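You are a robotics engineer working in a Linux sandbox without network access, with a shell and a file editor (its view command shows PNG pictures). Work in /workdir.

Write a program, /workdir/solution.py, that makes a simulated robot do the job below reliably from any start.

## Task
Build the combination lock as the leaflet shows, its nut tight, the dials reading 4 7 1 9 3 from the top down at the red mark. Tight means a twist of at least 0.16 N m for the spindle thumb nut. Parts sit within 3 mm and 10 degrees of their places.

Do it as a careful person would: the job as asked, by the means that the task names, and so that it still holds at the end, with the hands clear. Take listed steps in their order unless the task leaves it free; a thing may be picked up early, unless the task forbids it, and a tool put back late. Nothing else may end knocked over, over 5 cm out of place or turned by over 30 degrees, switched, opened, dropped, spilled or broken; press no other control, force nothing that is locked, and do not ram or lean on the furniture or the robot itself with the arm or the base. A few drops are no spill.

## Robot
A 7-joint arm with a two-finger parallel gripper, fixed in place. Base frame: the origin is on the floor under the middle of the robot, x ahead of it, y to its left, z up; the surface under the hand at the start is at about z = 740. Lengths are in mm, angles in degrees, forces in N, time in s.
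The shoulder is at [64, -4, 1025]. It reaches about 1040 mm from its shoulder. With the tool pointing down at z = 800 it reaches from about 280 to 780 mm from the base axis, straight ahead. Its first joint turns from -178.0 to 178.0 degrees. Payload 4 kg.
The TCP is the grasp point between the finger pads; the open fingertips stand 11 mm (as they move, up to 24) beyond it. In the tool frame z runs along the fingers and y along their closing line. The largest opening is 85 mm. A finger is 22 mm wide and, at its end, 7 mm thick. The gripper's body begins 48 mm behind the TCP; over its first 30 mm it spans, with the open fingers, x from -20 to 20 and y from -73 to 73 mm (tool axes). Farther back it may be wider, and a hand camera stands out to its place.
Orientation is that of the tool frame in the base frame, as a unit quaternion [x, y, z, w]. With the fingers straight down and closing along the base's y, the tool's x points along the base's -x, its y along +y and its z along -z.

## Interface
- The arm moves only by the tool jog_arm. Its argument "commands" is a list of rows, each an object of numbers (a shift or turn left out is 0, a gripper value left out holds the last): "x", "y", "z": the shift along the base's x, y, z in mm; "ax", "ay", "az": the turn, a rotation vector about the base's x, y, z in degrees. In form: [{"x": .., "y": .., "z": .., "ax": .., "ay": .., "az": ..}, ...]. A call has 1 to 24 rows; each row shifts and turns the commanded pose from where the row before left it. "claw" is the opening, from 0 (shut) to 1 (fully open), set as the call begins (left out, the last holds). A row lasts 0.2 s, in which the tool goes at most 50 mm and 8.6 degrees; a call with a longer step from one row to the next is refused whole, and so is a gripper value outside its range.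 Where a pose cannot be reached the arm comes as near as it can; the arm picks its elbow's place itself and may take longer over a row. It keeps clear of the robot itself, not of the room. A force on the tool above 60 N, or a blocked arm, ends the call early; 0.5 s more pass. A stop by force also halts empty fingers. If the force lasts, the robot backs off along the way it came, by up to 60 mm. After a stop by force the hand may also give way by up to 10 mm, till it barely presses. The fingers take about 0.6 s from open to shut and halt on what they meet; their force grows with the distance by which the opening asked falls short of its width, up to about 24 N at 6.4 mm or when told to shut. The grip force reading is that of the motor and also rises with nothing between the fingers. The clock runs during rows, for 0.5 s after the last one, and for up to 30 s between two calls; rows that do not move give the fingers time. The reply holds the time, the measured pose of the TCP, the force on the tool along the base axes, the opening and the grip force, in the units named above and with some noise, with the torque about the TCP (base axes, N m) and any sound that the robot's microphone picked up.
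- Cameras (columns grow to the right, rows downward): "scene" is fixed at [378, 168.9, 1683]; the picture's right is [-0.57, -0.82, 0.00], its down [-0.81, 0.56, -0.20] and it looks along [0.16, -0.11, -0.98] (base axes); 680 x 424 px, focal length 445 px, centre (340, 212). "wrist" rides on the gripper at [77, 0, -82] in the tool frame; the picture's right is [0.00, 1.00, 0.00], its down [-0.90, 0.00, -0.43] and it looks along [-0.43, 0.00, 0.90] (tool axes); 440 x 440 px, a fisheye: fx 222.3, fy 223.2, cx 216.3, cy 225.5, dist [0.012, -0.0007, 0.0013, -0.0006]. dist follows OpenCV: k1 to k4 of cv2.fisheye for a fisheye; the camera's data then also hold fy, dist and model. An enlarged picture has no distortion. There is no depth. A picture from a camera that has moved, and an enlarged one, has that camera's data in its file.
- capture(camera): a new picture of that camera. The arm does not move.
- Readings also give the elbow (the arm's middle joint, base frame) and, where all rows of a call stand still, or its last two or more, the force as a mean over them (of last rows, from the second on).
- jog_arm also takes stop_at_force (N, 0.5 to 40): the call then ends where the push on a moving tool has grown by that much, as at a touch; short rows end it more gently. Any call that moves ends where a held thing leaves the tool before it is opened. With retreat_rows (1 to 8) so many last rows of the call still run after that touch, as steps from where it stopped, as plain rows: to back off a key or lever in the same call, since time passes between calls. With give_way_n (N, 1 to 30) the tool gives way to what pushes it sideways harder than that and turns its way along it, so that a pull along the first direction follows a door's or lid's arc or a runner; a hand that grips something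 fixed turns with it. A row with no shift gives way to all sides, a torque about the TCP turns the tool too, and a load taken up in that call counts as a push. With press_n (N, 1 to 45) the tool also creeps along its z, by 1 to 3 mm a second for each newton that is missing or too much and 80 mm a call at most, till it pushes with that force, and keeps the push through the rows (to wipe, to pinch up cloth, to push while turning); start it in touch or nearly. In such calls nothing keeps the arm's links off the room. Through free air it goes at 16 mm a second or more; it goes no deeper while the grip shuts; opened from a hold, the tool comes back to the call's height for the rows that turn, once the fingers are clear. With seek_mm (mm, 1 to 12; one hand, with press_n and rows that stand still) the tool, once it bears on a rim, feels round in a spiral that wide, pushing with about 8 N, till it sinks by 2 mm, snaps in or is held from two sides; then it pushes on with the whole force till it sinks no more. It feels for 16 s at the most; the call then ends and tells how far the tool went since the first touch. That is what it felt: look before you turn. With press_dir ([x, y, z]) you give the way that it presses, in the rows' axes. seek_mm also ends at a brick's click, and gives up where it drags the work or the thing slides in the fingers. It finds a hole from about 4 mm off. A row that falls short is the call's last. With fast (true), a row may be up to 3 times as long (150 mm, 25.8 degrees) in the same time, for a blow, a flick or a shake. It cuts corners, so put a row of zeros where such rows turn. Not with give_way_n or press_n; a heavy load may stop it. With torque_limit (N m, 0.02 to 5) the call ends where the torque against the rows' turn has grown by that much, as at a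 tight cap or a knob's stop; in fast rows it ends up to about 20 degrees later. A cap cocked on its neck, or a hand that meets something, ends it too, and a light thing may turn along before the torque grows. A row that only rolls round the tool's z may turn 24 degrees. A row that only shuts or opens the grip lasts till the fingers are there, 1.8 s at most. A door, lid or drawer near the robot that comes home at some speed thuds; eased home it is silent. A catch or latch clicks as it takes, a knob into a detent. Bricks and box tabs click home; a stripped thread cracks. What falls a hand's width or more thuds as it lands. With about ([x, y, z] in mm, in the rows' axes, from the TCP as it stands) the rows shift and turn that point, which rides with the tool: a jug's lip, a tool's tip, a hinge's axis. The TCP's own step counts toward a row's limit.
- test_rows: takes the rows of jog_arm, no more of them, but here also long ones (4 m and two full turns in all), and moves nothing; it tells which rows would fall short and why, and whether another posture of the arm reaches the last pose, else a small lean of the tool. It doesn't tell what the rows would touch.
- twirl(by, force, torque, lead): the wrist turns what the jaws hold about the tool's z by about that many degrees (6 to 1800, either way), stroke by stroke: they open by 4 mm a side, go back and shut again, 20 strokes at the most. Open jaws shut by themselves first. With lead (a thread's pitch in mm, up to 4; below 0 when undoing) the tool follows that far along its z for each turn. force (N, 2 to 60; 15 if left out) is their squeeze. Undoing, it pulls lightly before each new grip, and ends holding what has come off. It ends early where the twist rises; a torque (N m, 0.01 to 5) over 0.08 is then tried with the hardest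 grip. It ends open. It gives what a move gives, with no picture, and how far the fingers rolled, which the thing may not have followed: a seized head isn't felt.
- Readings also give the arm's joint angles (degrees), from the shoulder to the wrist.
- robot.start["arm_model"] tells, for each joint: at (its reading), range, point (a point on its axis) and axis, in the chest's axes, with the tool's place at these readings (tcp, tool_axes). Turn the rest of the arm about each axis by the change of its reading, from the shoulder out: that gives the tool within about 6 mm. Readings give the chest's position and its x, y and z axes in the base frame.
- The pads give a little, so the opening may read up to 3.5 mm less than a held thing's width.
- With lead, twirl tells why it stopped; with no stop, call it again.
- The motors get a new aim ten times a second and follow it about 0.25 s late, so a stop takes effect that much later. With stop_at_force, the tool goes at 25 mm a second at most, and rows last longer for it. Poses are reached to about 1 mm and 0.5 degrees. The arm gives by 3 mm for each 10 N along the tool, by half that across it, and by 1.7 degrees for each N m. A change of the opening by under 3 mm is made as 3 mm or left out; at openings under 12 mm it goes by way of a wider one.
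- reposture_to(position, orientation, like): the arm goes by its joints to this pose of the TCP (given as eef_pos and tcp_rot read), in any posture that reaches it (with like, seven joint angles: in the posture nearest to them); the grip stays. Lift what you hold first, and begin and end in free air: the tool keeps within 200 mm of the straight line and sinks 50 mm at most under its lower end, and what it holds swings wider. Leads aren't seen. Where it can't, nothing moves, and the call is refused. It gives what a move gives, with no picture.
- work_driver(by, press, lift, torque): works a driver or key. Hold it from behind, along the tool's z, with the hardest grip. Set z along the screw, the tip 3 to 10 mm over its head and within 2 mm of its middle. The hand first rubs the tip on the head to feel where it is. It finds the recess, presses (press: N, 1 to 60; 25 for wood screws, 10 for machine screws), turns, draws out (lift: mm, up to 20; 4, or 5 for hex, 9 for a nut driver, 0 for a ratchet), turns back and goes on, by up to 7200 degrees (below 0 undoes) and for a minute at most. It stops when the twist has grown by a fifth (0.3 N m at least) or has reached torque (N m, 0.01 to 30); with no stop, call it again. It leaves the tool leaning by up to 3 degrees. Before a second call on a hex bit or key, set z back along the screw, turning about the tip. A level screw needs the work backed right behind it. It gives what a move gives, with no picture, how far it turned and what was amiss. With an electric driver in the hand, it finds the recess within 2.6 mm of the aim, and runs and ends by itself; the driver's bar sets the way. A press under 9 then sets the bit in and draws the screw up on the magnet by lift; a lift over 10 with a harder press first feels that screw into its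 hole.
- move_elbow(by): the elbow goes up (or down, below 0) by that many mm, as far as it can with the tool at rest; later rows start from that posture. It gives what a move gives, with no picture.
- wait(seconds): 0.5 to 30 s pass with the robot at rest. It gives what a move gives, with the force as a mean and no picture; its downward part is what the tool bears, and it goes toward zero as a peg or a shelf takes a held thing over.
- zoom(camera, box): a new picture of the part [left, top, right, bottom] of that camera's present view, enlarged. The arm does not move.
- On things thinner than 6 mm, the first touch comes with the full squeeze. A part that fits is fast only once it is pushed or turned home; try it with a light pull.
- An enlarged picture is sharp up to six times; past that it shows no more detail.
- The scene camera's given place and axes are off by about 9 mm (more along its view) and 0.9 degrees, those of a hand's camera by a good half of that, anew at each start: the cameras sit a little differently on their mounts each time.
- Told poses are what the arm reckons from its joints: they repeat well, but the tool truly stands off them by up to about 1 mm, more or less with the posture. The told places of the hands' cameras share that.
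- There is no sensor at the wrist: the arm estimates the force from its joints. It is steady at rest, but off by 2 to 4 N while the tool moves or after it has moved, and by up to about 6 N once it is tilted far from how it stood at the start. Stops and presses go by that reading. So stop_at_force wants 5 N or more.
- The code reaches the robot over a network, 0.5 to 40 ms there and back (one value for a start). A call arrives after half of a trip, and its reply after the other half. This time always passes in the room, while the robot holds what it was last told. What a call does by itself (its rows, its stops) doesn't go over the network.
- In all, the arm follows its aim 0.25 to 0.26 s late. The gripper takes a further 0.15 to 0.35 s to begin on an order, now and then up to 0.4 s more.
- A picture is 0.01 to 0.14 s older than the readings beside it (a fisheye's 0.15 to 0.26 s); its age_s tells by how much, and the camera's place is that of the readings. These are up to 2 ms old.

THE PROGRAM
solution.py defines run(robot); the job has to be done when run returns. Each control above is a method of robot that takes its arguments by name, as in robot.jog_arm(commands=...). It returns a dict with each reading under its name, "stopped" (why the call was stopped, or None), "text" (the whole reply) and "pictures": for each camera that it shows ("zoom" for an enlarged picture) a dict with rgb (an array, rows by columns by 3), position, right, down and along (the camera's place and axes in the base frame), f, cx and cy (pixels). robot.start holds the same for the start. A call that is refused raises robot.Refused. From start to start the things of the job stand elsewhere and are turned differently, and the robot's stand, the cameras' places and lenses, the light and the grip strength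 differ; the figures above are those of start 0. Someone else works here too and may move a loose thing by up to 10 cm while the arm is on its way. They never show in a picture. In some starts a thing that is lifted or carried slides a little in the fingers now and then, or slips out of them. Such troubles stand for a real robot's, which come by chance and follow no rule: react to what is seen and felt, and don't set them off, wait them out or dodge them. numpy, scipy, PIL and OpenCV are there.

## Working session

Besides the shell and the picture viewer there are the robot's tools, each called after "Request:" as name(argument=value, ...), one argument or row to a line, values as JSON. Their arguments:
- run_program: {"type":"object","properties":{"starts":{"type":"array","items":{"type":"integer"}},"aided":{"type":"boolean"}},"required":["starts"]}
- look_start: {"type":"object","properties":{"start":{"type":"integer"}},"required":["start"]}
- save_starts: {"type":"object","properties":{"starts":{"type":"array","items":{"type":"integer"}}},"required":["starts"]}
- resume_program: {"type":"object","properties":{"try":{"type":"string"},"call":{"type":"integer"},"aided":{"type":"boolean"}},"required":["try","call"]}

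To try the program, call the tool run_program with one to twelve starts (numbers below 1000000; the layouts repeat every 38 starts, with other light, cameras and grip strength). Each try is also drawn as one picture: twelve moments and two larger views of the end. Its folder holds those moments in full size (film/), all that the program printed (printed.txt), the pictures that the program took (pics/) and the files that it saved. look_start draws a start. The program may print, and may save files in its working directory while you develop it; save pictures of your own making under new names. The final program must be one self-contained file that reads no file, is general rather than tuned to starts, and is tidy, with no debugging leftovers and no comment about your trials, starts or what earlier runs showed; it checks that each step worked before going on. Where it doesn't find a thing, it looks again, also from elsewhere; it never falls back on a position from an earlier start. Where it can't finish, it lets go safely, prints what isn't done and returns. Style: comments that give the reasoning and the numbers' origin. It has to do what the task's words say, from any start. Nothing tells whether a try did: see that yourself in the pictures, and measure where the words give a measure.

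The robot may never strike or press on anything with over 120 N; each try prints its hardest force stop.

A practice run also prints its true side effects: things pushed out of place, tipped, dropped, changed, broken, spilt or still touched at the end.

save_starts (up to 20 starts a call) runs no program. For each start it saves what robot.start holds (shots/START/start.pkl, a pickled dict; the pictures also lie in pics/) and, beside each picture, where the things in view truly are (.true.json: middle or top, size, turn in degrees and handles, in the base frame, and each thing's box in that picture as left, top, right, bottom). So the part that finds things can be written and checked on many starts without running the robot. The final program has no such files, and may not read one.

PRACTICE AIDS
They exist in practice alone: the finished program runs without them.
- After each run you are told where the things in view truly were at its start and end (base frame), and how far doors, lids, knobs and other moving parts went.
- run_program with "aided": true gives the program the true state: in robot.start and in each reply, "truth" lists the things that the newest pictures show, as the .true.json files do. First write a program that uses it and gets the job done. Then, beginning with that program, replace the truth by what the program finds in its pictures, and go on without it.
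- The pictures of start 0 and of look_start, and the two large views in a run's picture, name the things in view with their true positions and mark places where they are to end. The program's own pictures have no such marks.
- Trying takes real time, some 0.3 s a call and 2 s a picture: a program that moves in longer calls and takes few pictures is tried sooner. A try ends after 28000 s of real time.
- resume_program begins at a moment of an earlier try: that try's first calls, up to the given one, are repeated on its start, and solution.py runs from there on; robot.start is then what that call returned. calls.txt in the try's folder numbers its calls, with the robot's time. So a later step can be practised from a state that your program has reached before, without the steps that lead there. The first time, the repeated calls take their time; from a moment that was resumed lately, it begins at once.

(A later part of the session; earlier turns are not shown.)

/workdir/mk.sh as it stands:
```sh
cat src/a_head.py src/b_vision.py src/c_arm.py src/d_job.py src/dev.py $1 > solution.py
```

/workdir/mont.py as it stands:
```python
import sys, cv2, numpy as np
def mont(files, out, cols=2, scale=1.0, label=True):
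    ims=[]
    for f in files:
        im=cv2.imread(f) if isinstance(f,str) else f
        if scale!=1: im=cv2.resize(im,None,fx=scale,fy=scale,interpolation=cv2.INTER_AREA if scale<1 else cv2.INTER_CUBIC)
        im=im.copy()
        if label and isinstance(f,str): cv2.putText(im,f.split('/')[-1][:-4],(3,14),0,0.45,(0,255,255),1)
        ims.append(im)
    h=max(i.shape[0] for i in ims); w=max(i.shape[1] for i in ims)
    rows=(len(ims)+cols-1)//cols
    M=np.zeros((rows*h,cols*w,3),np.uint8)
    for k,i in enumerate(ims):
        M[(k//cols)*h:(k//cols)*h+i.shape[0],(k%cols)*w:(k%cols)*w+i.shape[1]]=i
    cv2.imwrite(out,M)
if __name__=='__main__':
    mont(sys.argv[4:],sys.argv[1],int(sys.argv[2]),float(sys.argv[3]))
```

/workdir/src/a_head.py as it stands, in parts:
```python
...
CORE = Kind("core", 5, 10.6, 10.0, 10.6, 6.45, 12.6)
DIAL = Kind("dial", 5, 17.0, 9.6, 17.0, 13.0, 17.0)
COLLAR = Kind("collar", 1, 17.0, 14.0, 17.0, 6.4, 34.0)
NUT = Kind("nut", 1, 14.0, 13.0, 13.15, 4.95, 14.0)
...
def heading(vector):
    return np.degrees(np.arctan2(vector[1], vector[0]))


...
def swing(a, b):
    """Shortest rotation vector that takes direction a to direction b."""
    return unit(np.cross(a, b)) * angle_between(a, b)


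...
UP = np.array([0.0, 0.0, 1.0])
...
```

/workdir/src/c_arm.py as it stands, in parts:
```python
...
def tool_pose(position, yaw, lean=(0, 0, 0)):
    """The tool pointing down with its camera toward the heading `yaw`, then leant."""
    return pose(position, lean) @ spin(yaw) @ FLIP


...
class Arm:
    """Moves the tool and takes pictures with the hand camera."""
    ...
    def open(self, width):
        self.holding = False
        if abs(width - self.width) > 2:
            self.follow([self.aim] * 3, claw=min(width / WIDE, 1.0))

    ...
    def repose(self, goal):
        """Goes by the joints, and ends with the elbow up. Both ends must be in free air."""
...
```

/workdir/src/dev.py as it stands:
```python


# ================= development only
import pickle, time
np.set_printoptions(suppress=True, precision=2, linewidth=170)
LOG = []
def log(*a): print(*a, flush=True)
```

```bash
cd /workdir && cut -c1-230 runs/007_start0/printed.txt
```

```text
spindle [609.74 119.34 871.35] -179.88727485552013
core 0.0 [715. 102. 756.] -90 0
  pre [-0.48 -0.47 -0.77  0.21  0.03  0.09] 0.93 0.88
   down 28.4 F [1.8, -0.8, 2.0] w 35.2 None miss [-0.86  0.7  -0.05] [24.2, 67.2, 43.7, 52.9, -42.0, 72.2, -54.9]
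   shut 30.5 F [2.0, -0.7, 2.2] w 21.1 None miss [-0.76  0.7   0.05] [24.2, 67.2, 43.7, 52.9, -42.0, 72.2, -54.9]
   hover 37.9 F [1.3, 0.0, 0.4] w 21.1 None miss [0.56 1.06 1.07] [21.1, 40.1, 17.0, 69.9, -11.3, 72.1, 85.6]
  hand [ 0.12  0.48  2.99  0.89 -0.    0.43] 0.81 0.74
  spin [-0.05  0.29  0.15  0.    0.   -0.08] 0.77
   tip 44.6 F [2.5, -0.8, 0.9] w 21.1 None miss [0.   1.   1.03] [20.0, 41.6, 15.7, 74.3, -12.5, 65.8, 86.6]
   down-73 52.0 F [2.3, -1.3, 6.0] w 21.1 None miss [-0.51  0.25  1.8 ] [19.9, 46.9, 15.2, 79.1, -14.6, 55.9, 88.4]
     bottom [ 0.56 -0.28  4.3  -0.09 -0.17 -0.09]
   open 53.9 F [1.1, -1.6, 7.1] w 32.8 None miss [-0.31  0.25  1.8 ] [19.9, 46.8, 15.2, 79.3, -14.6, 55.6, 88.4]
  after [ 0.11 -1.    0.94  0.93 -0.13 -1.4 ] 0.66 0.5
dial 0.0 [591.  14. 756.] 288 0
  pre [ 1.    0.11 -0.3   0.79  0.23 -0.19] 0.9 0.09
   down 63.4 F [1.9, -1.0, 1.2] w 48.0 None miss [-0.58  0.45  0.31] [7.4, 47.6, 9.9, 88.0, -10.0, 45.5, 116.8]
   shut 65.5 F [1.8, -1.0, 1.3] w 32.3 None miss [-0.58  0.45  0.31] [7.4, 47.6, 9.9, 88.0, -10.0, 45.5, 116.8]
   hover 71.2 F [0.0, -2.0, -0.3] w 32.3 None miss [-0.04 -1.04 -0.27] [31.2, 42.5, 38.0, 71.8, -26.0, 73.9, 6.6]
  hand [-0.25  0.91  2.97  1.04  0.44  0.42] 0.82 0.1
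  spin [ 0.66  0.29 -0.92  0.   -0.   -0.08] 0.85
   tip 77.8 F [1.7, 0.1, 0.2] w 32.3 None miss [ 0.26 -0.61  0.  ] [31.3, 44.0, 36.8, 76.5, -27.4, 67.1, 7.3]
   down-64 84.6 F [1.8, 0.0, 1.4] w 32.3 None miss [ 0.42 -0.57  0.6 ] [30.9, 48.8, 35.3, 80.6, -30.9, 59.2, 10.1]
     bottom [  -0.39    0.46   12.61   -0.37   -0.09 -108.19]
     bottom [  -0.29    0.26   11.81   -0.37   -0.09 -108.19]
   down-73 91.7 F [1.2, 0.2, 2.0] w 32.3 stopped in row 5: the force on the tool changed by as much as was asked; the commanded pose now lies on the row's line, as far along as the tool got miss [0. 0. 0.] [30.6, 48.9, 34.9, 80.8,
     bottom [  -0.39   -0.15   10.21   -0.71   -0.09 -108.07]
   open 93.7 F [1.2, 0.1, 2.2] w 45.5 None miss [0. 0. 0.] [30.6, 48.9, 34.9, 80.8, -31.1, 58.8, 10.3]
  after [ 0.24 -0.48  1.27  0.51  0.31 -0.25] 0.76 0.11
core 10.0 [701.  44. 756.] -90 0
  pre [-0.11  0.58 -0.69  0.73  0.12  0.55] 0.93 0.89
   down 104.3 F [1.3, 0.0, 1.2] w 35.6 None miss [0.38 0.23 0.59] [13.8, 61.2, 24.3, 58.7, -23.7, 64.3, 53.7]
   shut 106.6 F [3.3, 0.7, 0.1] w 21.1 None miss [ 0.48  0.43 -0.51] [13.8, 61.3, 24.3, 58.8, -23.8, 64.2, 53.7]
   hover 110.6 F [1.2, -1.0, 0.9] w 21.1 None miss [ 1.26 -0.14  0.47] [21.5, 40.0, 17.9, 70.4, -11.7, 71.5, 86.1]
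  hand [ 0.1   0.46  0.38  1.14 -0.36  0.27] 0.83 0.79
  spin [ 0.11  0.14 -0.08  0.   -0.    0.04] 0.73
   tip 117.3 F [2.3, 0.9, 1.0] w 21.1 None miss [ 0.43  0.15 -0.  ] [20.4, 41.2, 16.4, 75.0, -13.0, 65.2, 87.6]
   down-66 124.4 F [2.5, -1.2, 1.9] w 21.1 None miss [-0.11 -0.34  1.02] [19.5, 45.9, 14.5, 79.3, -13.8, 56.1, 88.5]
     bottom [ 0.15  0.37  0.52  0.09 -0.11  0.13]
   open 126.3 F [2.4, -1.2, 2.1] w 32.8 None miss [-0.11 -0.34  1.02] [19.5, 45.9, 14.5, 79.3, -13.8, 56.1, 88.5]
  after [ 0.45 -0.69  1.32 -1.63  1.13  0.16] 0.62 0.49
dial 10.0 [416.  40. 745.] 144 0
  pre [-0.57 -0.66  0.05 -0.49 -0.64  0.43] 0.9 0.12
   down 137.2 F [0.6, -0.3, 2.5] w 48.0 None miss [-0.79 -0.08  0.82] [7.9, 35.2, 2.5, 123.8, -4.0, 20.8, 141.8]
   shut 139.3 F [0.6, -0.2, 2.7] w 32.3 None miss [-0.79 -0.08  0.82] [7.9, 35.2, 2.5, 123.8, -4.0, 20.8, 141.9]
   hover 145.3 F [0.6, -1.0, 0.3] w 32.3 None miss [-0.34  0.06  1.03] [34.7, 44.3, 45.2, 71.6, -30.6, 76.2, 9.5]
  hand [ 0.22 -0.24 -0.33 -0.82 -0.66 -0.09] 0.83 0.14
  spin [ 0.7   0.26 -1.08  0.   -0.   -0.02] 0.81
   tip 152.0 F [2.2, 0.8, 1.7] w 32.3 None miss [-1.29 -0.3   1.66] [35.3, 45.4, 44.0, 76.6, -31.6, 69.3, 10.9]
   down-54 157.3 F [1.3, -0.5, 1.2] w 32.3 None miss [-0.38  0.09  0.98] [34.9, 49.4, 42.6, 80.3, -35.0, 62.7, 13.5]
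     bottom [ 0.34 -0.1  12.98 -0.04  0.13 36.15]
     bottom [-0.06 -0.1  11.58 -0.04  0.13 36.15]
   down-66 161.4 F [3.4, 0.4, 4.7] w 32.3 None miss [-0.28  0.19  2.38] [34.6, 50.3, 42.0, 80.8, -35.5, 61.4, 13.9]
     bottom [ 0.24 -0.2   1.88 -0.04  0.13 36.15]
   open 163.2 F [1.4, 0.2, 2.1] w 45.5 None miss [-0.38  0.09  0.98] [34.6, 50.3, 41.9, 81.0, -35.6, 61.2, 13.9]
  after [ 0.56 -0.1   1.19 -0.14 -0.65 -0.16] 0.74 0.13
core 20.0 [540. 250. 756.] -105 0
  pre [ 0.48  0.41 -0.69  0.65 -0.13 -0.01] 0.9 0.82
   down 176.0 F [3.8, -0.8, 1.5] w 35.6 None miss [-0.41  0.17  0.88] [38.0, 49.0, 18.7, 86.3, -19.1, 47.7, 82.5]
   shut 178.1 F [2.5, -0.2, 0.7] w 21.1 None miss [0.09 0.97 0.98] [38.1, 49.1, 18.7, 86.1, -19.1, 47.8, 82.4]
   hover 181.1 F [1.5, -0.4, 1.3] w 21.1 None miss [-0.64  0.16  1.07] [26.0, 40.5, 26.5, 71.2, -17.6, 72.2, 75.5]
  hand [ 0.26  0.63 -0.8   1.28 -0.34  0.78] 0.86 0.74
  spin [ 0.25  0.   -0.32  0.    0.    0.  ] 0.75
   tip 187.8 F [1.8, 0.1, 0.9] w 21.1 None miss [0.06 1.31 0.7 ] [25.9, 42.3, 26.7, 75.0, -20.4, 66.9, 76.9]
   down-56 194.0 F [2.0, -0.1, 2.6] w 21.1 None miss [-0.32  0.22  0.88] [24.8, 45.8, 24.4, 79.4, -21.9, 58.7, 78.7]
     bottom [ 0.25 -0.27  0.38 -0.13  0.17 -0.02]
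   open 195.9 F [1.9, -0.1, 2.6] w 33.2 None miss [-0.32  0.32  0.88] [24.7, 45.8, 24.4, 79.4, -21.9, 58.7, 78.7]
  after [ 0.33 -0.74  0.64  0.69 -0.39 -1.2 ] 0.63 0.36
dial 20.0 [604. -96. 756.] 216 0
  pre [-0.86 -0.35  0.18  0.28 -0.54 -0.51] 0.9 0.1
   down 210.6 F [2.2, -0.1, 2.3] w 48.0 None miss [ 0.09 -0.14  0.84] [19.8, 62.0, 59.3, 84.6, -56.1, 65.9, -51.3]
   shut 212.7 F [2.2, -0.1, 2.3] w 32.3 None miss [ 0.09 -0.24  0.84] [19.8, 62.0, 59.3, 84.6, -56.1, 66.0, -51.3]
   hover 217.5 F [1.5, 0.0, -0.2] w 32.3 None miss [ 1.36 -0.44  1.43] [34.3, 44.6, 45.2, 70.9, -30.9, 76.7, 9.4]
  hand [ 0.23  0.08  0.35  0.64 -1.17 -0.23] 0.83 0.08
  spin [ 0.81  0.22 -1.02  0.   -0.   -0.16] 0.83
   tip 220.9 F [0.5, 0.0, 1.7] w 32.3 None miss [ 0.4  -0.31  1.09] [35.9, 46.0, 45.7, 76.6, -33.1, 69.8, 11.6]
   down-44 225.4 F [1.9, 0.6, 0.6] w 32.3 None miss [0.9  0.09 1.09] [35.1, 49.0, 43.4, 79.5, -35.0, 64.2, 13.0]
     bottom [ -0.8   -0.06  13.09   0.06  -0.29 -36.18]
     bottom [  0.2    0.5   11.09  -0.05  -0.29 -36.18]
   down-56 232.4 F [2.6, -1.0, 1.3] w 32.3 stopped in row 5: the force on the tool changed by as much as was asked; the commanded pose now lies on the row's line, as far along as the tool got miss [0. 0. 0.] [35.0, 49.1, 43.0, 79.
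     bottom [ -0.4   -0.16   9.49   0.06  -0.29 -36.18]
   open 234.3 F [2.6, -1.0, 1.6] w 45.5 None miss [ 0.  -0.1  0.1] [35.0, 49.1, 43.0, 79.7, -34.9, 63.7, 13.0]
  after [-0.34 -0.03  1.03  0.79 -0.58  0.19] 0.7 0.09
core 30.0 [657. 262. 756.] -90 0
  pre [ 0.38  0.41 -0.79  0.84 -0.11 -0.11] 0.92 0.76
   down 246.8 F [0.8, 0.3, 0.8] w 35.6 None miss [ 0.07 -0.55 -0.06] [30.0, 62.0, 17.0, 54.9, -17.1, 65.3, 98.7]
   shut 248.9 F [0.8, 0.4, 0.8] w 21.1 None miss [ 0.07 -0.55 -0.06] [30.0, 62.0, 17.0, 54.9, -17.1, 65.3, 98.7]
   hover 251.9 F [1.1, 1.1, 0.9] w 21.1 None miss [-0.64 -0.64  0.17] [25.1, 40.4, 25.4, 71.3, -17.4, 72.0, 90.6]
  hand [ 0.11  0.45 -0.62  1.62  0.64  0.17] 0.82 0.77
  spin [ 0.23  0.31 -0.34  0.   -0.    0.06] 0.75
   tip 258.6 F [1.3, -0.9, 0.6] w 21.1 None miss [-0.56  0.36  0.56] [23.5, 42.7, 23.6, 73.4, -18.9, 68.3, 92.1]
   down-46 263.5 F [2.8, -0.1, 3.0] w 21.1 None miss [ 0.43 -0.06  0.59] [22.8, 45.7, 21.9, 76.9, -19.7, 61.7, 93.1]
     bottom [-0.36  0.06  0.09 -0.   -0.17  0.32]
   open 265.4 F [1.5, -0.4, 1.2] w 32.8 None miss [ 0.33 -0.46  0.09] [23.4, 45.7, 23.3, 77.5, -21.3, 61.4, 94.4]
  after [ 0.14 -0.6   1.25  0.17 -0.63 -1.57] 0.61 0.39
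dial 30.0 [678. -95. 756.] 72 0
  pre [ 0.54 -0.22 -0.72 -1.16 -0.81  0.48] 0.88 0.13
   down 277.3 F [1.4, -0.9, 0.3] w 48.0 None miss [ 0.61 -0.76 -0.46] [10.7, 63.5, 46.1, 65.2, -44.3, 67.5, 7.5]
   shut 279.6 F [1.5, -1.0, 0.2] w 32.3 None miss [ 0.61 -0.76 -0.46] [10.7, 63.5, 46.1, 65.2, -44.3, 67.5, 7.5]
   hover 283.0 F [0.9, 0.6, 1.0] w 32.3 None miss [ 0.76 -0.84 -0.27] [35.3, 44.4, 46.6, 72.3, -31.8, 75.6, 10.6]
  hand [-0.21 -0.44 -0.03 -1.6   0.6  -1.33] 0.82 0.11
  spin [ 0.67  0.02 -0.67  0.   -0.   -0.07] 0.85
   tip 287.5 F [-0.2, -0.2, 0.4] w 32.3 None miss [ 0.79 -1.29 -0.82] [36.7, 45.6, 46.5, 77.9, -33.7, 68.5, 13.8]
   down-34 291.4 F [1.1, -0.7, 1.5] w 32.3 None miss [ 1.66 -1.49 -1.04] [35.8, 48.1, 44.6, 80.0, -35.2, 64.0, 15.1]
     bottom [ -1.75   1.55  10.96   0.17   0.25 108.35]
     bottom [  0.45  -0.35  11.16   0.17   0.25 108.35]
   down-46 299.1 F [0.6, 1.2, 5.7] w 32.3 None miss [ 1.36 -0.79  1.46] [35.6, 48.7, 43.9, 80.7, -35.7, 62.7, 15.5]
     bottom [ -1.45   0.81   0.96   0.06   0.24 108.35]
   open 300.8 F [0.4, 0.0, 0.2] w 45.5 None miss [ 1.16 -0.89 -0.34] [35.5, 48.8, 43.8, 80.9, -35.8, 62.4, 15.6]
  after [ 1.08  1.08  1.26 -0.81  0.02  0.65] 0.72 0.15
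core 40.0 [546. 293. 756.] -90 0
  pre [ 0.63  0.31 -0.67  0.81 -0.14  0.04] 0.92 0.86
   down 318.1 F [1.8, -1.2, 1.1] w 35.6 None miss [ 1.91 -0.44 -0.79] [35.4, 51.1, 8.6, 79.4, -9.1, 50.2, 130.2]
   shut 320.2 F [1.9, -1.2, 1.0] w 21.1 None miss [ 1.91 -0.44 -0.89] [35.4, 51.1, 8.6, 79.4, -9.1, 50.2, 130.2]
   hover 324.0 F [1.7, 0.6, 1.0] w 21.1 None miss [ 0.56 -1.34 -0.63] [25.8, 40.6, 26.9, 71.5, -18.4, 71.8, 91.4]
  hand [ 0.12 -0.44 -0.41  1.2  -0.66 -0.04] 0.81 0.78
  spin [0.24 0.37 0.06 0.   0.   0.06] 0.71
   tip 330.7 F [3.2, -0.4, -0.1] w 21.1 None miss [ 0.76 -0.48 -1.29] [24.9, 41.7, 25.2, 75.7, -19.6, 65.9, 92.9]
   down-36 334.8 F [-1.0, 3.2, 5.8] w 21.1 None miss [ 0.72 -0.37  0.11] [24.0, 44.3, 23.6, 78.1, -20.5, 60.9, 94.0]
     bottom [-0.65  0.22 -0.38 -0.42 -0.17  0.45]
   open 337.0 F [1.9, 0.6, 1.3] w 32.8 None miss [ 0.62 -0.37  0.31] [24.0, 44.3, 23.6, 78.2, -20.4, 60.9, 94.0]
  after [-0.25 -0.48  1.1   0.63 -0.23 -1.71] 0.63 0.45
dial 40.0 [ 538. -106.  756.] 324 0
  pre [-0.73 -0.18 -0.55  0.26  0.89 -0.04] 0.88 0.04
   down 348.9 F [2.3, 0.5, 0.7] w 48.0 None miss [ 2.35 -2.44 -1.81] [12.0, 49.1, 40.4, 98.4, -41.1, 48.2, 49.9]
   shut 351.0 F [2.3, 0.5, 0.3] w 32.3 None miss [ 2.35 -2.44 -1.81] [12.0, 49.1, 40.4, 98.4, -41.1, 48.2, 49.9]
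   hover 354.5 F [2.7, -0.6, 0.4] w 32.3 None miss [ 2.26 -1.94 -1.47] [35.4, 45.2, 47.9, 71.7, -32.9, 76.6, 11.3]
  hand [-0.01  0.06  0.62  0.92  1.09 -0.28] 0.81 0.04
  spin [ 0.37  0.35 -0.63  0.   -0.   -0.06] 0.71
   tip 361.1 F [0.0, -1.1, 1.4] w 32.3 None miss [ 2.64 -1.61 -1.71] [37.2, 46.5, 48.0, 77.3, -34.9, 69.7, 13.6]
   down-24 364.2 F [0.6, 0.2, 1.7] w 32.3 None miss [ 2.18 -1.48 -0.72] [36.5, 48.3, 46.6, 78.8, -36.0, 66.5, 14.7]
     bottom [  -2.24    1.53   11.29    0.14    0.18 -143.54]
     bottom [  -0.14    0.43   11.69    0.14    0.18 -143.54]
   down-36 371.2 F [1.4, 0.4, 1.9] w 32.3 stopped in row 4: the force on the tool changed by as much as was asked; the commanded pose now lies on the row's line, as far along as the tool got miss [0. 0. 0.] [36.4, 48.1, 46.3, 79.2
     bottom [  -0.84   -0.35   10.19   -0.09    0.18 -143.43]
   open 373.1 F [2.0, 0.3, 1.0] w 45.5 None miss [-0.5 -1.  -1. ] [36.5, 48.1, 46.3, 79.5, -36.1, 65.9, 14.5]
  after [ 0.86 -0.39  1.06  0.35  0.71  2.24] 0.78 0.03
collar 50.0 [512.01 197.01 758.  ] 195 0
  pre [-0.62 -0.45 -0.36 -0.01 -0.14  0.13] 0.84 0.87
   down 384.6 F [2.2, -0.7, -0.5] w 48.8 None miss [ 0.48 -0.23 -1.48] [60.0, 62.0, 67.1, 97.8, -62.7, 66.3, -93.9]
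   shut 386.7 F [2.4, -0.6, -0.8] w 33.2 None miss [ 0.48 -0.13 -1.48] [60.0, 62.0, 67.1, 97.8, -62.7, 66.3, -93.9]
   hover 392.3 F [1.3, 1.0, -1.2] w 33.2 None miss [ 0.76 -0.44 -1.37] [34.3, 44.4, 44.7, 71.5, -30.4, 75.8, 23.7]
  hand [-0.15 -0.12  0.7  -0.14 -0.42  0.33] 0.75 0.68
  spin [ 0.7   0.35 -0.3   0.    0.   -0.16] 0.45
   tip 399.0 F [0.9, 1.3, 0.1] w 33.2 None miss [ 1.46 -0.33 -1.58] [34.6, 45.9, 43.4, 75.4, -31.2, 70.3, 24.7]
   down-26 402.3 F [1.3, -0.2, 5.6] w 33.2 None miss [1.34 0.08 0.63] [34.1, 47.7, 42.1, 77.3, -32.2, 66.8, 25.5]
     bottom [-1.33 -0.04  0.13  0.15 -0.03 -0.03]
   open 404.2 F [1.7, -0.1, 3.3] w 46.4 None miss [ 1.24  0.08 -1.27] [34.1, 47.8, 42.0, 77.5, -32.4, 66.5, 25.3]
  after [-0.94  0.31  0.35 -0.06 -0.39  4.67] 0.73 0.36
```

View /workdir/runs/007_start0/film.png

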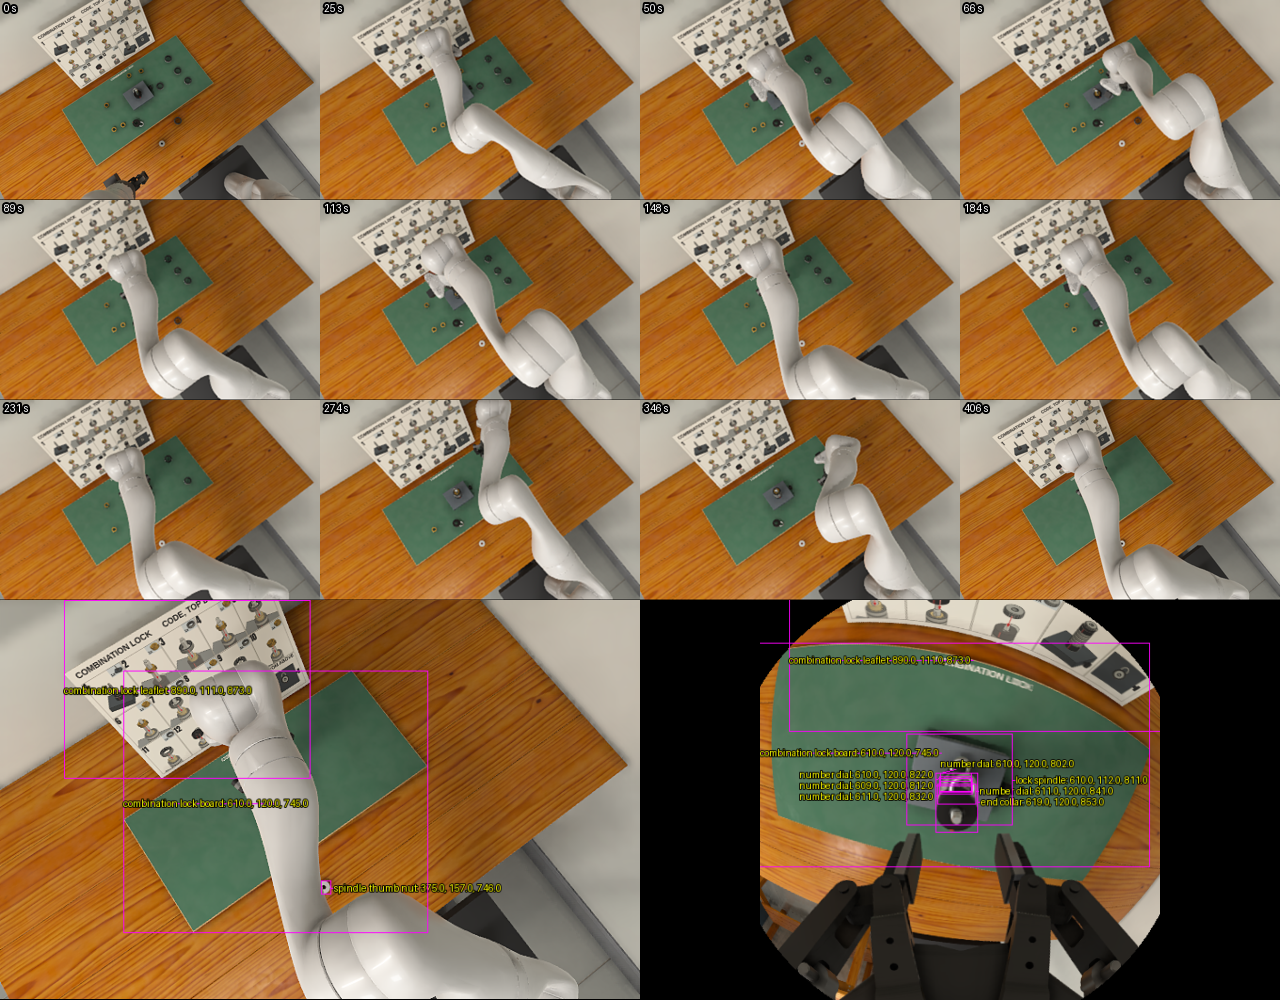

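```bash
cd /workdir && head -c 1500 runs/007_start0/calls.txt; echo; sed -n 255,285p runs/007_start0/calls.txt | cut -c1-250; python3 - <<'E'
import pickle
from mont import mont
D=pickle.load(open('runs/007_start0/data.pkl','rb'))
ims=[d['rgb'] for d in D if d['tag'] in('over','home','after') and d['kind']=='dial']
mont(ims,'/tmp/a.png',6,0.6)
E
```

```text
1 2.2 s reposture_to
2 4.1 s jog_arm
3 4.1 s zoom
4 5.7 s jog_arm
5 5.7 s zoom
6 9.5 s jog_arm
7 9.5 s zoom
8 11.6 s jog_arm
9 11.6 s zoom
10 15.5 s jog_arm
11 15.5 s zoom
12 19.1 s jog_arm
13 19.1 s zoom
14 21.5 s jog_arm
15 24.0 s jog_arm
16 24.0 s zoom
17 25.1 s jog_arm
18 26.2 s jog_arm
19 27.3 s jog_arm
20 28.4 s jog_arm
21 30.5 s jog_arm
22 31.6 s jog_arm
23 37.0 s jog_arm
24 37.9 s jog_arm
25 37.9 s zoom
26 37.9 s zoom
27 39.1 s jog_arm
28 40.2 s jog_arm
29 41.3 s jog_arm
30 42.4 s jog_arm
31 43.5 s jog_arm
32 44.6 s jog_arm
33 49.9 s jog_arm
34 52.0 s jog_arm
35 52.0 s zoom
36 53.9 s jog_arm
37 55.0 s jog_arm
38 55.0 s zoom
39 56.4 s jog_arm
40 58.3 s jog_arm
41 60.0 s jog_arm
42 60.0 s zoom
43 61.2 s jog_arm
44 62.3 s jog_arm
45 63.4 s jog_arm
46 65.5 s jog_arm
47 66.6 s jog_arm
48 71.2 s jog_arm
49 71.2 s zoom
50 71.2 s zoom
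51 72.3 s jog_arm
52 73.4 s jog_arm
53 74.5 s jog_arm
54 75.6 s jog_arm
55 76.7 s jog_arm
56 77.8 s jog_arm
57 83.1 s jog_arm
58 84.6 s jog_arm
59 85.8 s jog_arm
60 86.8 s jog_arm
61 88.0 s jog_arm
62 89.1 s jog_arm
63 90.2 s jog_arm
64 90.2 s zoom
65 91.7 s jog_arm
66 91.7 s zoom
67 93.7 s jog_arm
68 94.8 s jog_arm
69 94.8 s zoom
70 96.1 s jog_arm
71 98.0 s jog_arm
72 101.0 s jog_arm
73 101.0 s zoom
74 102.1 s jog_arm
75 103.2 s jog_arm
76 104.3 s jog_arm
77 106.6 s jog_arm
78 107.7 s jog_arm
79 110.6 s jog_arm
80 110.6 s zoom
81 110.7 s zoom
82 111.8 s jog_arm
83 112.9 s jog_arm
84 114.0 s jog_arm
85 115.1 s jog_arm
86 116.2 s jog_arm
87 117.3
255 344.5 s zoom
256 345.6 s jog_arm
257 346.7 s jog_arm
258 347.8 s jog_arm
259 348.9 s jog_arm
260 351.0 s jog_arm
261 352.1 s jog_arm
262 354.5 s jog_arm
263 354.5 s zoom
264 354.5 s zoom
265 355.6 s jog_arm
266 356.7 s jog_arm
267 357.8 s jog_arm
268 358.9 s jog_arm
269 360.1 s jog_arm
270 361.1 s jog_arm
271 364.2 s jog_arm
272 365.4 s jog_arm
273 366.5 s jog_arm
274 367.6 s jog_arm
275 368.7 s jog_arm
276 369.8 s jog_arm
277 369.8 s zoom
278 371.2 s jog_arm
279 371.2 s zoom
280 373.1 s jog_arm
281 374.2 s jog_arm
282 374.2 s zoom
283 375.4 s jog_arm
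284 376.9 s jog_arm
285 381.2 s jog_arm
```

View /tmp/a.png

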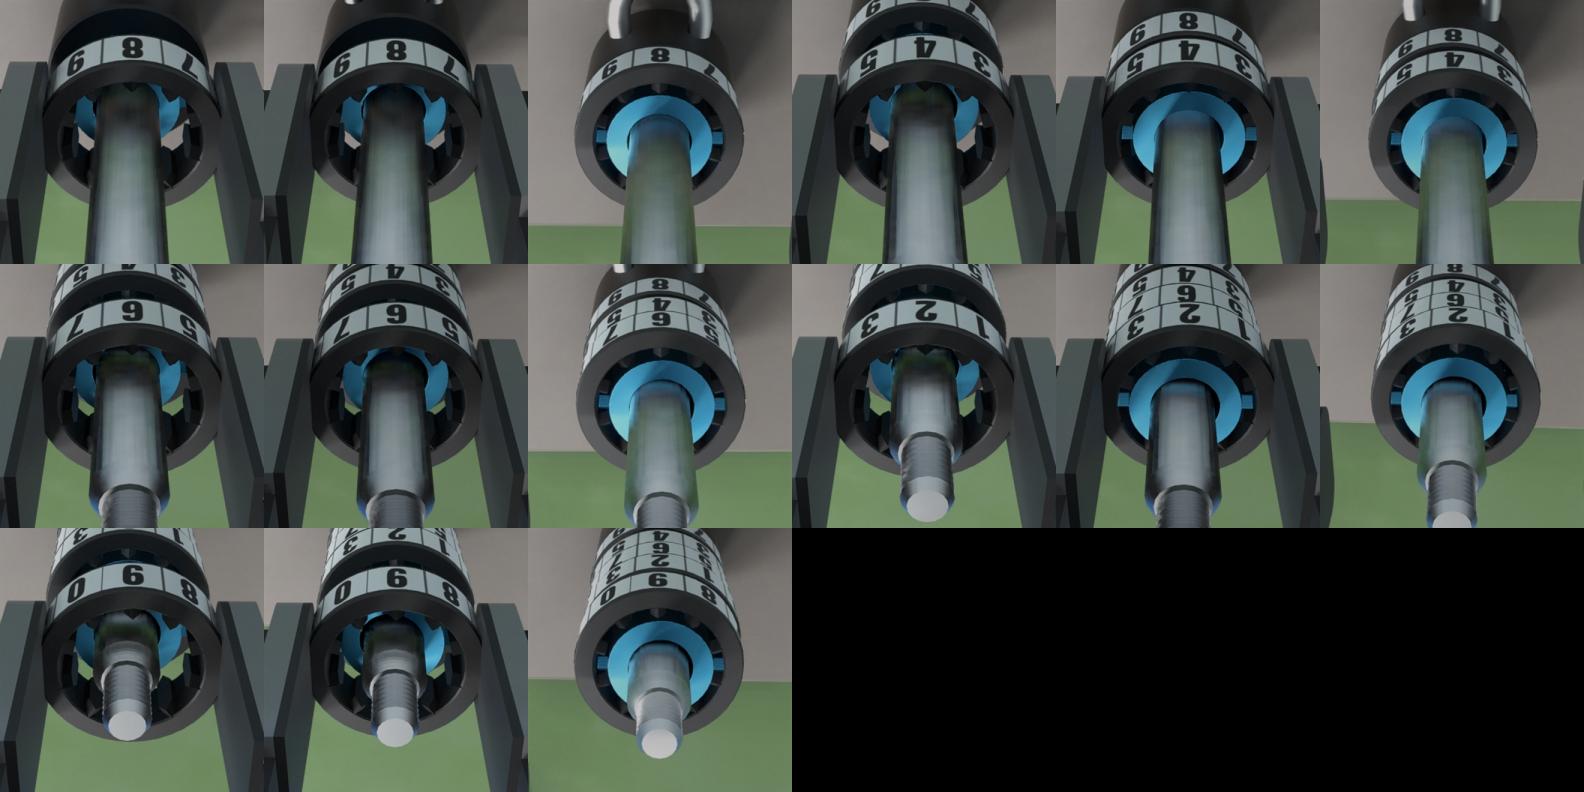

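```bash
cd /workdir && cat > e6.py <<'E'
def run(robot):
    arm=Arm(robot)
    arm.repose(tool_pose([600,120,950],0))
    p0=np.array(arm.reading['eef_pos']); tot=np.zeros(3)
    def j(tag,rows,**k):
        nonlocal tot
        r=robot.jog_arm(commands=[dict(x=a,y=b,z=c) for a,b,c in rows],**k); tot=tot+np.sum(rows,0)
        log(tag,'cmd',tot,'got',np.array(r['eef_pos'])-p0,'F',r['contact_force'],r['stopped'])
    Z=(0,0,0)
    j('still',[Z]*3)
    for i in range(8): j('+x.3',[(.3,0,0),Z,Z])
    for i in range(3): j('still',[Z]*3)
    for i in range(8): j('-x.3',[(-.3,0,0),Z,Z])
    for i in range(5): j('+y.5',[(0,.5,0),Z,Z])
    for i in range(5): j('-y.5',[(0,-.5,0),Z,Z])
    for i in range(6):
        j('updown',[(0,0,10),(0,0,-5),(0,0,-5),Z,Z])
    for i in range(4):
        j('x0.3+updown',[(.3,0,10),(0,0,-5),(0,0,-5),Z,Z])
    for i in range(4):
        j('far',[(-40,0,10),(-40,0,10),(40,0,-10),(40,0,-10),Z,Z])
    for i in range(4):
        j('down',[(0,0,-2)]*4+[Z,Z]); 
    for i in range(4):
        j('up',[(0,0,2)]*4+[Z,Z]); 
    for i in range(4):
        j('downF',[(0,0,-2)]*4+[Z,Z],stop_at_force=10); 
E
sh mk.sh e6.py
```

```text
(no output)
```

Request:
run_program(
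  starts=[0],
  aided=true,
)

```text
start 0: the program ran to its end; ended at 83 s after 57 calls; force stops 0; side effects: none; picture: runs/008_start0/film.png
truly, at the start (base frame, mm): dial core middle [540.0, 250.0, 756.0], turned -70.0 degrees; number dial middle [416.0, 40.0, 745.0], turned -109.0 degrees; dial core middle [546.0, 293.0, 756.0], turned -26.0 degrees; number dial middle [538.0, -106.0, 756.0], turned -70.0 degrees; dial core middle [701.0, 44.0, 756.0], turned -136.0 degrees; number dial middle [591.0, 14.0, 756.0], turned 74.0 degrees; dial core middle [657.0, 262.0, 756.0], turned -67.0 degrees; number dial middle [604.0, -96.0, 756.0], turned -65.0 degrees; dial core middle [715.0, 102.0, 756.0], turned 114.0 degrees; number dial middle [678.0, -95.0, 756.0], turned 152.0 degrees; end collar middle [506.0, 191.0, 758.0], turned 135.0 degrees; spindle thumb nut middle [375.0, 157.0, 746.0], turned -4.0 degrees; lock spindle middle [610.0, 112.0, 811.0], turned -90.0 degrees; combination lock board middle [610.0, 120.0, 745.0], turned -90.0 degrees
truly, at the end (base frame, mm): dial core middle [540.0, 250.0, 756.0], turned -70.0 degrees; number dial middle [416.0, 40.0, 745.0], turned -109.0 degrees; dial core middle [546.0, 293.0, 756.0], turned -26.0 degrees; number dial middle [538.0, -106.0, 756.0], turned -70.0 degrees; dial core middle [701.0, 44.0, 756.0], turned -136.0 degrees; number dial middle [591.0, 14.0, 756.0], turned 74.0 degrees; dial core middle [657.0, 262.0, 756.0], turned -67.0 degrees; number dial middle [604.0, -96.0, 756.0], turned -65.0 degrees; dial core middle [715.0, 102.0, 756.0], turned 114.0 degrees; number dial middle [678.0, -95.0, 756.0], turned 152.0 degrees; end collar middle [506.0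, 191.0, 758.0], turned 135.0 degrees; spindle thumb nut middle [375.0, 157.0, 746.0], turned -4.0 degrees; lock spindle middle [610.0, 112.0, 811.0], turned -90.0 degrees; combination lock board middle [610.0, 120.0, 745.0], turned -90.0 degrees; combination lock leaflet middle [890.0, 111.0, 873.0], turned -90.0 degrees
.5 cmd [-0.  1.  0.] got [ 0.1  1.7 -0.6] F [0.3, -1.3, 0.9] None
+y.5 cmd [-0.   1.5  0. ] got [ 0.1  1.7 -0.6] F [0.3, -1.3, 1.0] None
+y.5 cmd [-0.  2.  0.] got [ 0.1  1.7 -0.6] F [0.3, -1.3, 0.9] None
+y.5 cmd [-0.   2.5  0. ] got [ 0.6  2.7 -0.9] F [0.2, -0.7, 1.3] None
-y.5 cmd [-0.  2.  0.] got [ 0.6  2.7 -0.8] F [0.2, -0.7, 1.4] None
-y.5 cmd [-0.   1.5  0. ] got [ 0.2  2.  -0.7] F [0.3, -0.6, 1.0] None
-y.5 cmd [-0.  1.  0.] got [ 0.1  2.1 -0.8] F [0.4, -0.7, 1.2] None
-y.5 cmd [-0.   0.5  0. ] got [ 0.4  0.2 -0.6] F [1.3, -0.7, 1.2] None
-y.5 cmd [-0.  0.  0.] got [ 0.4  0.2 -0.6] F [1.4, -0.8, 1.2] None
updown cmd [-0.  0.  0.] got [ 0.3  0.2 -0.5] F [3.0, -0.6, 0.8] None
updown cmd [-0.  0.  0.] got [ 0.4  0.2 -0.4] F [2.4, 1.1, 1.0] None
updown cmd [-0.  0.  0.] got [ 0.3  0.3 -0.4] F [1.3, -0.5, 2.2] None
updown cmd [-0.  0.  0.] got [ 0.3  0.3 -0.4] F [2.3, -0.3, 1.3] None
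updown cmd [-0.  0.  0.] got [ 0.2  0.3 -0.5] F [2.6, -0.8, 1.3] None
updown cmd [-0.  0.  0.] got [ 0.3  0.4 -0.3] F [0.9, -0.1, 2.1] None
x0.3+updown cmd [0.3 0.  0. ] got [ 0.8  0.1 -1.1] F [1.5, -0.3, 1.2] None
x0.3+updown cmd [0.6 0.  0. ] got [ 0.8  0.1 -0.5] F [2.1, -0.1, 2.8] None
x0.3+updown cmd [0.9 0.  0. ] got [ 1.3  0.3 -0.2] F [1.9, -0.8, 1.8] None
x0.3+updown cmd [1.2 0.  0. ] got [ 1.3  0.2 -0.7] F [1.1, -1.7, 1.4] None
far cmd [1.2 0.  0. ] got [ 1.4  0.1 -0.6] F [2.0, -2.1, 0.2] None
far cmd [1.2 0.  0. ] got [ 1.4 -0.2 -0.4] F [-0.2, -0.5, 1.0] None
far cmd [1.2 0.  0. ] got [ 1.3  0.1 -0.7] F [1.6, -1.0, 0.4] None
far cmd [1.2 0.  0. ] got [ 1.1  0.  -0.5] F [1.0, -1.4, 1.5] None
down cmd [ 1.2  0.  -8. ] got [ 1.   0.  -8.6] F [1.6, -0.7, 2.2] None
down cmd [  1.2   0.  -16. ] got [  1.2   0.1 -16.5] F [2.2, -0.4, 1.9] None
down cmd [  1.2   0.  -24. ] got [  1.3   0.3 -24.7] F [1.9, -0.7, 1.3] None
down cmd [  1.2   0.  -32. ] got [  1.6   0.5 -32.8] F [2.0, 0.1, 1.9] None
up cmd [  1.2   0.  -24. ] got [  1.4   0.3 -24.4] F [-0.2, -1.2, -0.5] None
up cmd [  1.2   0.  -16. ] got [  1.4   0.3 -15.8] F [1.8, -0.5, 0.2] None
up cmd [ 1.2  0.  -8. ] got [ 1.3  0.1 -8.7] F [0.9, 0.1, -1.6] None
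up cmd [1.2 0.  0. ] got [1.4 0.1 0. ] F [0.6, -0.6, 0.3] None
downF cmd [ 1.2  0.  -8. ] got [ 1.1  0.2 -8.4] F [2.5, 0.3, 1.5] None
downF cmd [  1.2   0.  -16. ] got [  1.4   0.5 -16.4] F [0.6, -0.5, 1.3] None
downF cmd [  1.2   0.  -24. ] got [  1.8   0.4 -24.7] F [1.3, -0.7, 0.2] None
downF cmd [  1.2   0.  -32. ] got [  1.6   0.6 -32.3] F [0.9, -0.1, 2.4] None
```

```bash
cd /workdir && cat $(ls -d runs/* | tail -1)/printed.txt
```

```text
still cmd [0. 0. 0.] got [-0.1  0.2  0.1] F [0.3, 0.5, 1.0] None
+x.3 cmd [0.3 0.  0. ] got [-0.1  0.2  0.1] F [0.3, 0.5, 0.9] None
+x.3 cmd [0.6 0.  0. ] got [ 1.  -0.2  0.1] F [0.7, 0.1, 0.7] None
+x.3 cmd [0.9 0.  0. ] got [ 1.2  0.3 -0.2] F [1.1, 0.2, 1.0] None
+x.3 cmd [1.2 0.  0. ] got [ 1.2  0.3 -0.1] F [1.1, 0.2, 1.0] None
+x.3 cmd [1.5 0.  0. ] got [ 1.2  0.3 -0.1] F [1.0, 0.2, 1.0] None
+x.3 cmd [1.8 0.  0. ] got [ 2.  -0.2 -0.2] F [2.0, -1.3, 1.1] None
+x.3 cmd [2.1 0.  0. ] got [ 2.  -0.1 -0.1] F [2.1, -1.3, 1.1] None
+x.3 cmd [2.4 0.  0. ] got [ 2.  -0.1 -0.1] F [2.1, -1.3, 1.1] None
still cmd [2.4 0.  0. ] got [ 2.  -0.1 -0.1] F [2.1, -1.4, 1.0] None
still cmd [2.4 0.  0. ] got [ 2.  -0.1 -0.1] F [2.2, -1.4, 1.1] None
still cmd [2.4 0.  0. ] got [ 2.  -0.1 -0.1] F [2.1, -1.4, 1.1] None
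-x.3 cmd [2.1 0.  0. ] got [ 2.  -0.1 -0.1] F [2.2, -1.2, 1.1] None
-x.3 cmd [1.8 0.  0. ] got [ 2.  -0.1 -0.1] F [2.1, -1.3, 1.1] None
-x.3 cmd [1.5 0.  0. ] got [ 2.  -0.1 -0.1] F [2.1, -1.4, 1.0] None
-x.3 cmd [1.2 0.  0. ] got [ 1.6  0.  -0.2] F [1.5, -0.9, 1.1] None
-x.3 cmd [0.9 0.  0. ] got [ 1.5  0.  -0.4] F [1.4, -0.8, 1.1] None
-x.3 cmd [0.6 0.  0. ] got [ 0.8  0.5 -0.2] F [1.1, -0.2, 0.0] None
-x.3 cmd [0.3 0.  0. ] got [ 0.8  0.5 -0.4] F [1.1, -0.2, -0.1] None
-x.3 cmd [-0.  0.  0.] got [ 0.4  0.3 -0.5] F [1.9, 0.4, 0.4] None
+y.5 cmd [-0.   0.5  0. ] got [ 0.4  0.2 -0.7] F [1.9, 0.5, 0.4] None
+y.5 cmd [-0.  1.  0.] got [ 0.1  1.7 -0.6] F [0.3, -1.3, 0.9] None
+y.5 cmd [-0.   1.5  0. ] got [ 0.1  1.7 -0.6] F [0.3, -1.3, 1.0] None
+y.5 cmd [-0.  2.  0.] got [ 0.1  1.7 -0.6] F [0.3, -1.3, 0.9] None
+y.5 cmd [-0.   2.5  0. ] got [ 0.6  2.7 -0.9] F [0.2, -0.7, 1.3] None
-y.5 cmd [-0.  2.  0.] got [ 0.6  2.7 -0.8] F [0.2, -0.7, 1.4] None
-y.5 cmd [-0.   1.5  0. ] got [ 0.2  2.  -0.7] F [0.3, -0.6, 1.0] None
-y.5 cmd [-0.  1.  0.] got [ 0.1  2.1 -0.8] F [0.4, -0.7, 1.2] None
-y.5 cmd [-0.   0.5  0. ] got [ 0.4  0.2 -0.6] F [1.3, -0.7, 1.2] None
-y.5 cmd [-0.  0.  0.] got [ 0.4  0.2 -0.6] F [1.4, -0.8, 1.2] None
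updown cmd [-0.  0.  0.] got [ 0.3  0.2 -0.5] F [3.0, -0.6, 0.8] None
updown cmd [-0.  0.  0.] got [ 0.4  0.2 -0.4] F [2.4, 1.1, 1.0] None
updown cmd [-0.  0.  0.] got [ 0.3  0.3 -0.4] F [1.3, -0.5, 2.2] None
updown cmd [-0.  0.  0.] got [ 0.3  0.3 -0.4] F [2.3, -0.3, 1.3] None
updown cmd [-0.  0.  0.] got [ 0.2  0.3 -0.5] F [2.6, -0.8, 1.3] None
updown cmd [-0.  0.  0.] got [ 0.3  0.4 -0.3] F [0.9, -0.1, 2.1] None
x0.3+updown cmd [0.3 0.  0. ] got [ 0.8  0.1 -1.1] F [1.5, -0.3, 1.2] None
x0.3+updown cmd [0.6 0.  0. ] got [ 0.8  0.1 -0.5] F [2.1, -0.1, 2.8] None
x0.3+updown cmd [0.9 0.  0. ] got [ 1.3  0.3 -0.2] F [1.9, -0.8, 1.8] None
x0.3+updown cmd [1.2 0.  0. ] got [ 1.3  0.2 -0.7] F [1.1, -1.7, 1.4] None
far cmd [1.2 0.  0. ] got [ 1.4  0.1 -0.6] F [2.0, -2.1, 0.2] None
far cmd [1.2 0.  0. ] got [ 1.4 -0.2 -0.4] F [-0.2, -0.5, 1.0] None
far cmd [1.2 0.  0. ] got [ 1.3  0.1 -0.7] F [1.6, -1.0, 0.4] None
far cmd [1.2 0.  0. ] got [ 1.1  0.  -0.5] F [1.0, -1.4, 1.5] None
down cmd [ 1.2  0.  -8. ] got [ 1.   0.  -8.6] F [1.6, -0.7, 2.2] None
down cmd [  1.2   0.  -16. ] got [  1.2   0.1 -16.5] F [2.2, -0.4, 1.9] None
down cmd [  1.2   0.  -24. ] got [  1.3   0.3 -24.7] F [1.9, -0.7, 1.3] None
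down cmd [  1.2   0.  -32. ] got [  1.6   0.5 -32.8] F [2.0, 0.1, 1.9] None
up cmd [  1.2   0.  -24. ] got [  1.4   0.3 -24.4] F [-0.2, -1.2, -0.5] None
up cmd [  1.2   0.  -16. ] got [  1.4   0.3 -15.8] F [1.8, -0.5, 0.2] None
up cmd [ 1.2  0.  -8. ] got [ 1.3  0.1 -8.7] F [0.9, 0.1, -1.6] None
up cmd [1.2 0.  0. ] got [1.4 0.1 0. ] F [0.6, -0.6, 0.3] None
downF cmd [ 1.2  0.  -8. ] got [ 1.1  0.2 -8.4] F [2.5, 0.3, 1.5] None
downF cmd [  1.2   0.  -16. ] got [  1.4   0.5 -16.4] F [0.6, -0.5, 1.3] None
downF cmd [  1.2   0.  -24. ] got [  1.8   0.4 -24.7] F [1.3, -0.7, 0.2] None
downF cmd [  1.2   0.  -32. ] got [  1.6   0.6 -32.3] F [0.9, -0.1, 2.4] None
```

```bash
cd /workdir && cat > e7.py <<'E'
NAMES={'dial core':CORE,'number dial':DIAL,'end collar':COLLAR,'spindle thumb nut':NUT}
DATA=[]
def rel(A,B): 
    R=inv(A)@B; return np.r_[R[:3,3],swing(UP,R[:3,2])[:2],heading(R[:3,0])]
def run(robot):
    try: go(robot)
    finally: pickle.dump(DATA,open('data.pkl','wb'))
def go(robot):
    log(robot.start.keys())
    try:
        robot.start.setdefault('pictures',{})
        s0=pickle.load(open('/workdir/shots/0/start.pkl','rb'))
        M=pickle.load(open('/workdir/runs/007_start0/data.pkl','rb'))[0]['mount']
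    except Exception as e:
        log('cannot read',e); return
    log(M)
E
sh mk.sh e7.py
```

```text
(no output)
```

Request:
resume_program(
  try="007_start0",
  call=306,
  aided=true,
)

```text
start 0: the program ran to its end; ended at 406 s after 0 calls; force stops 0; side effects: none; picture: runs/009_start0/film.png
truly, at the start (base frame, mm): dial core middle [540.0, 250.0, 756.0], turned -70.0 degrees; number dial middle [416.0, 40.0, 745.0], turned -109.0 degrees; dial core middle [546.0, 293.0, 756.0], turned -26.0 degrees; number dial middle [538.0, -106.0, 756.0], turned -70.0 degrees; dial core middle [701.0, 44.0, 756.0], turned -136.0 degrees; number dial middle [591.0, 14.0, 756.0], turned 74.0 degrees; dial core middle [657.0, 262.0, 756.0], turned -67.0 degrees; number dial middle [604.0, -96.0, 756.0], turned -65.0 degrees; dial core middle [715.0, 102.0, 756.0], turned 114.0 degrees; number dial middle [678.0, -95.0, 756.0], turned 152.0 degrees; end collar middle [506.0, 191.0, 758.0], turned 135.0 degrees; spindle thumb nut middle [375.0, 157.0, 746.0], turned -4.0 degrees; lock spindle middle [610.0, 112.0, 811.0], turned -90.0 degrees; combination lock board middle [610.0, 120.0, 745.0], turned -90.0 degrees
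truly, at the end (base frame, mm): number dial middle [609.0, 120.0, 812.0], turned 107.0 degrees; number dial middle [611.0, 120.0, 841.0], turned -71.0 degrees; number dial middle [610.0, 120.0, 802.0], turned -36.0 degrees; number dial middle [610.0, 120.0, 822.0], turned 36.0 degrees; number dial middle [611.0, 120.0, 832.0], turned -179.0 degrees; end collar middle [619.0, 120.0, 853.0], turned -91.0 degrees; spindle thumb nut middle [375.0, 157.0, 746.0], turned -4.0 degrees; lock spindle middle [610.0, 112.0, 811.0], turned -90.0 degrees; combination lock board middle [610.0, 120.0, 745.0], turned -90.0 degrees; combination lock leaflet middle [890.0, 111.0, 873.0], turned -90.0 degrees
dict_keys(['stopped', 'text', 'clock', 'eef_pos', 'tcp_rot', 'contact_force', 'mean force', 'torque', 'grip_width', 'grip_force', 'joint angles', 'elbow', "joints allow a turn about the tool's z of", 'chest position', 'chest axes', 'truth', 'pictures', 'arm_model'])
[[  0.01  -0.9   -0.43  76.42]
 [  1.     0.     0.    -2.08]
 [ -0.    -0.43   0.9  -78.97]
 [  0.     0.     0.     1.  ]]
```

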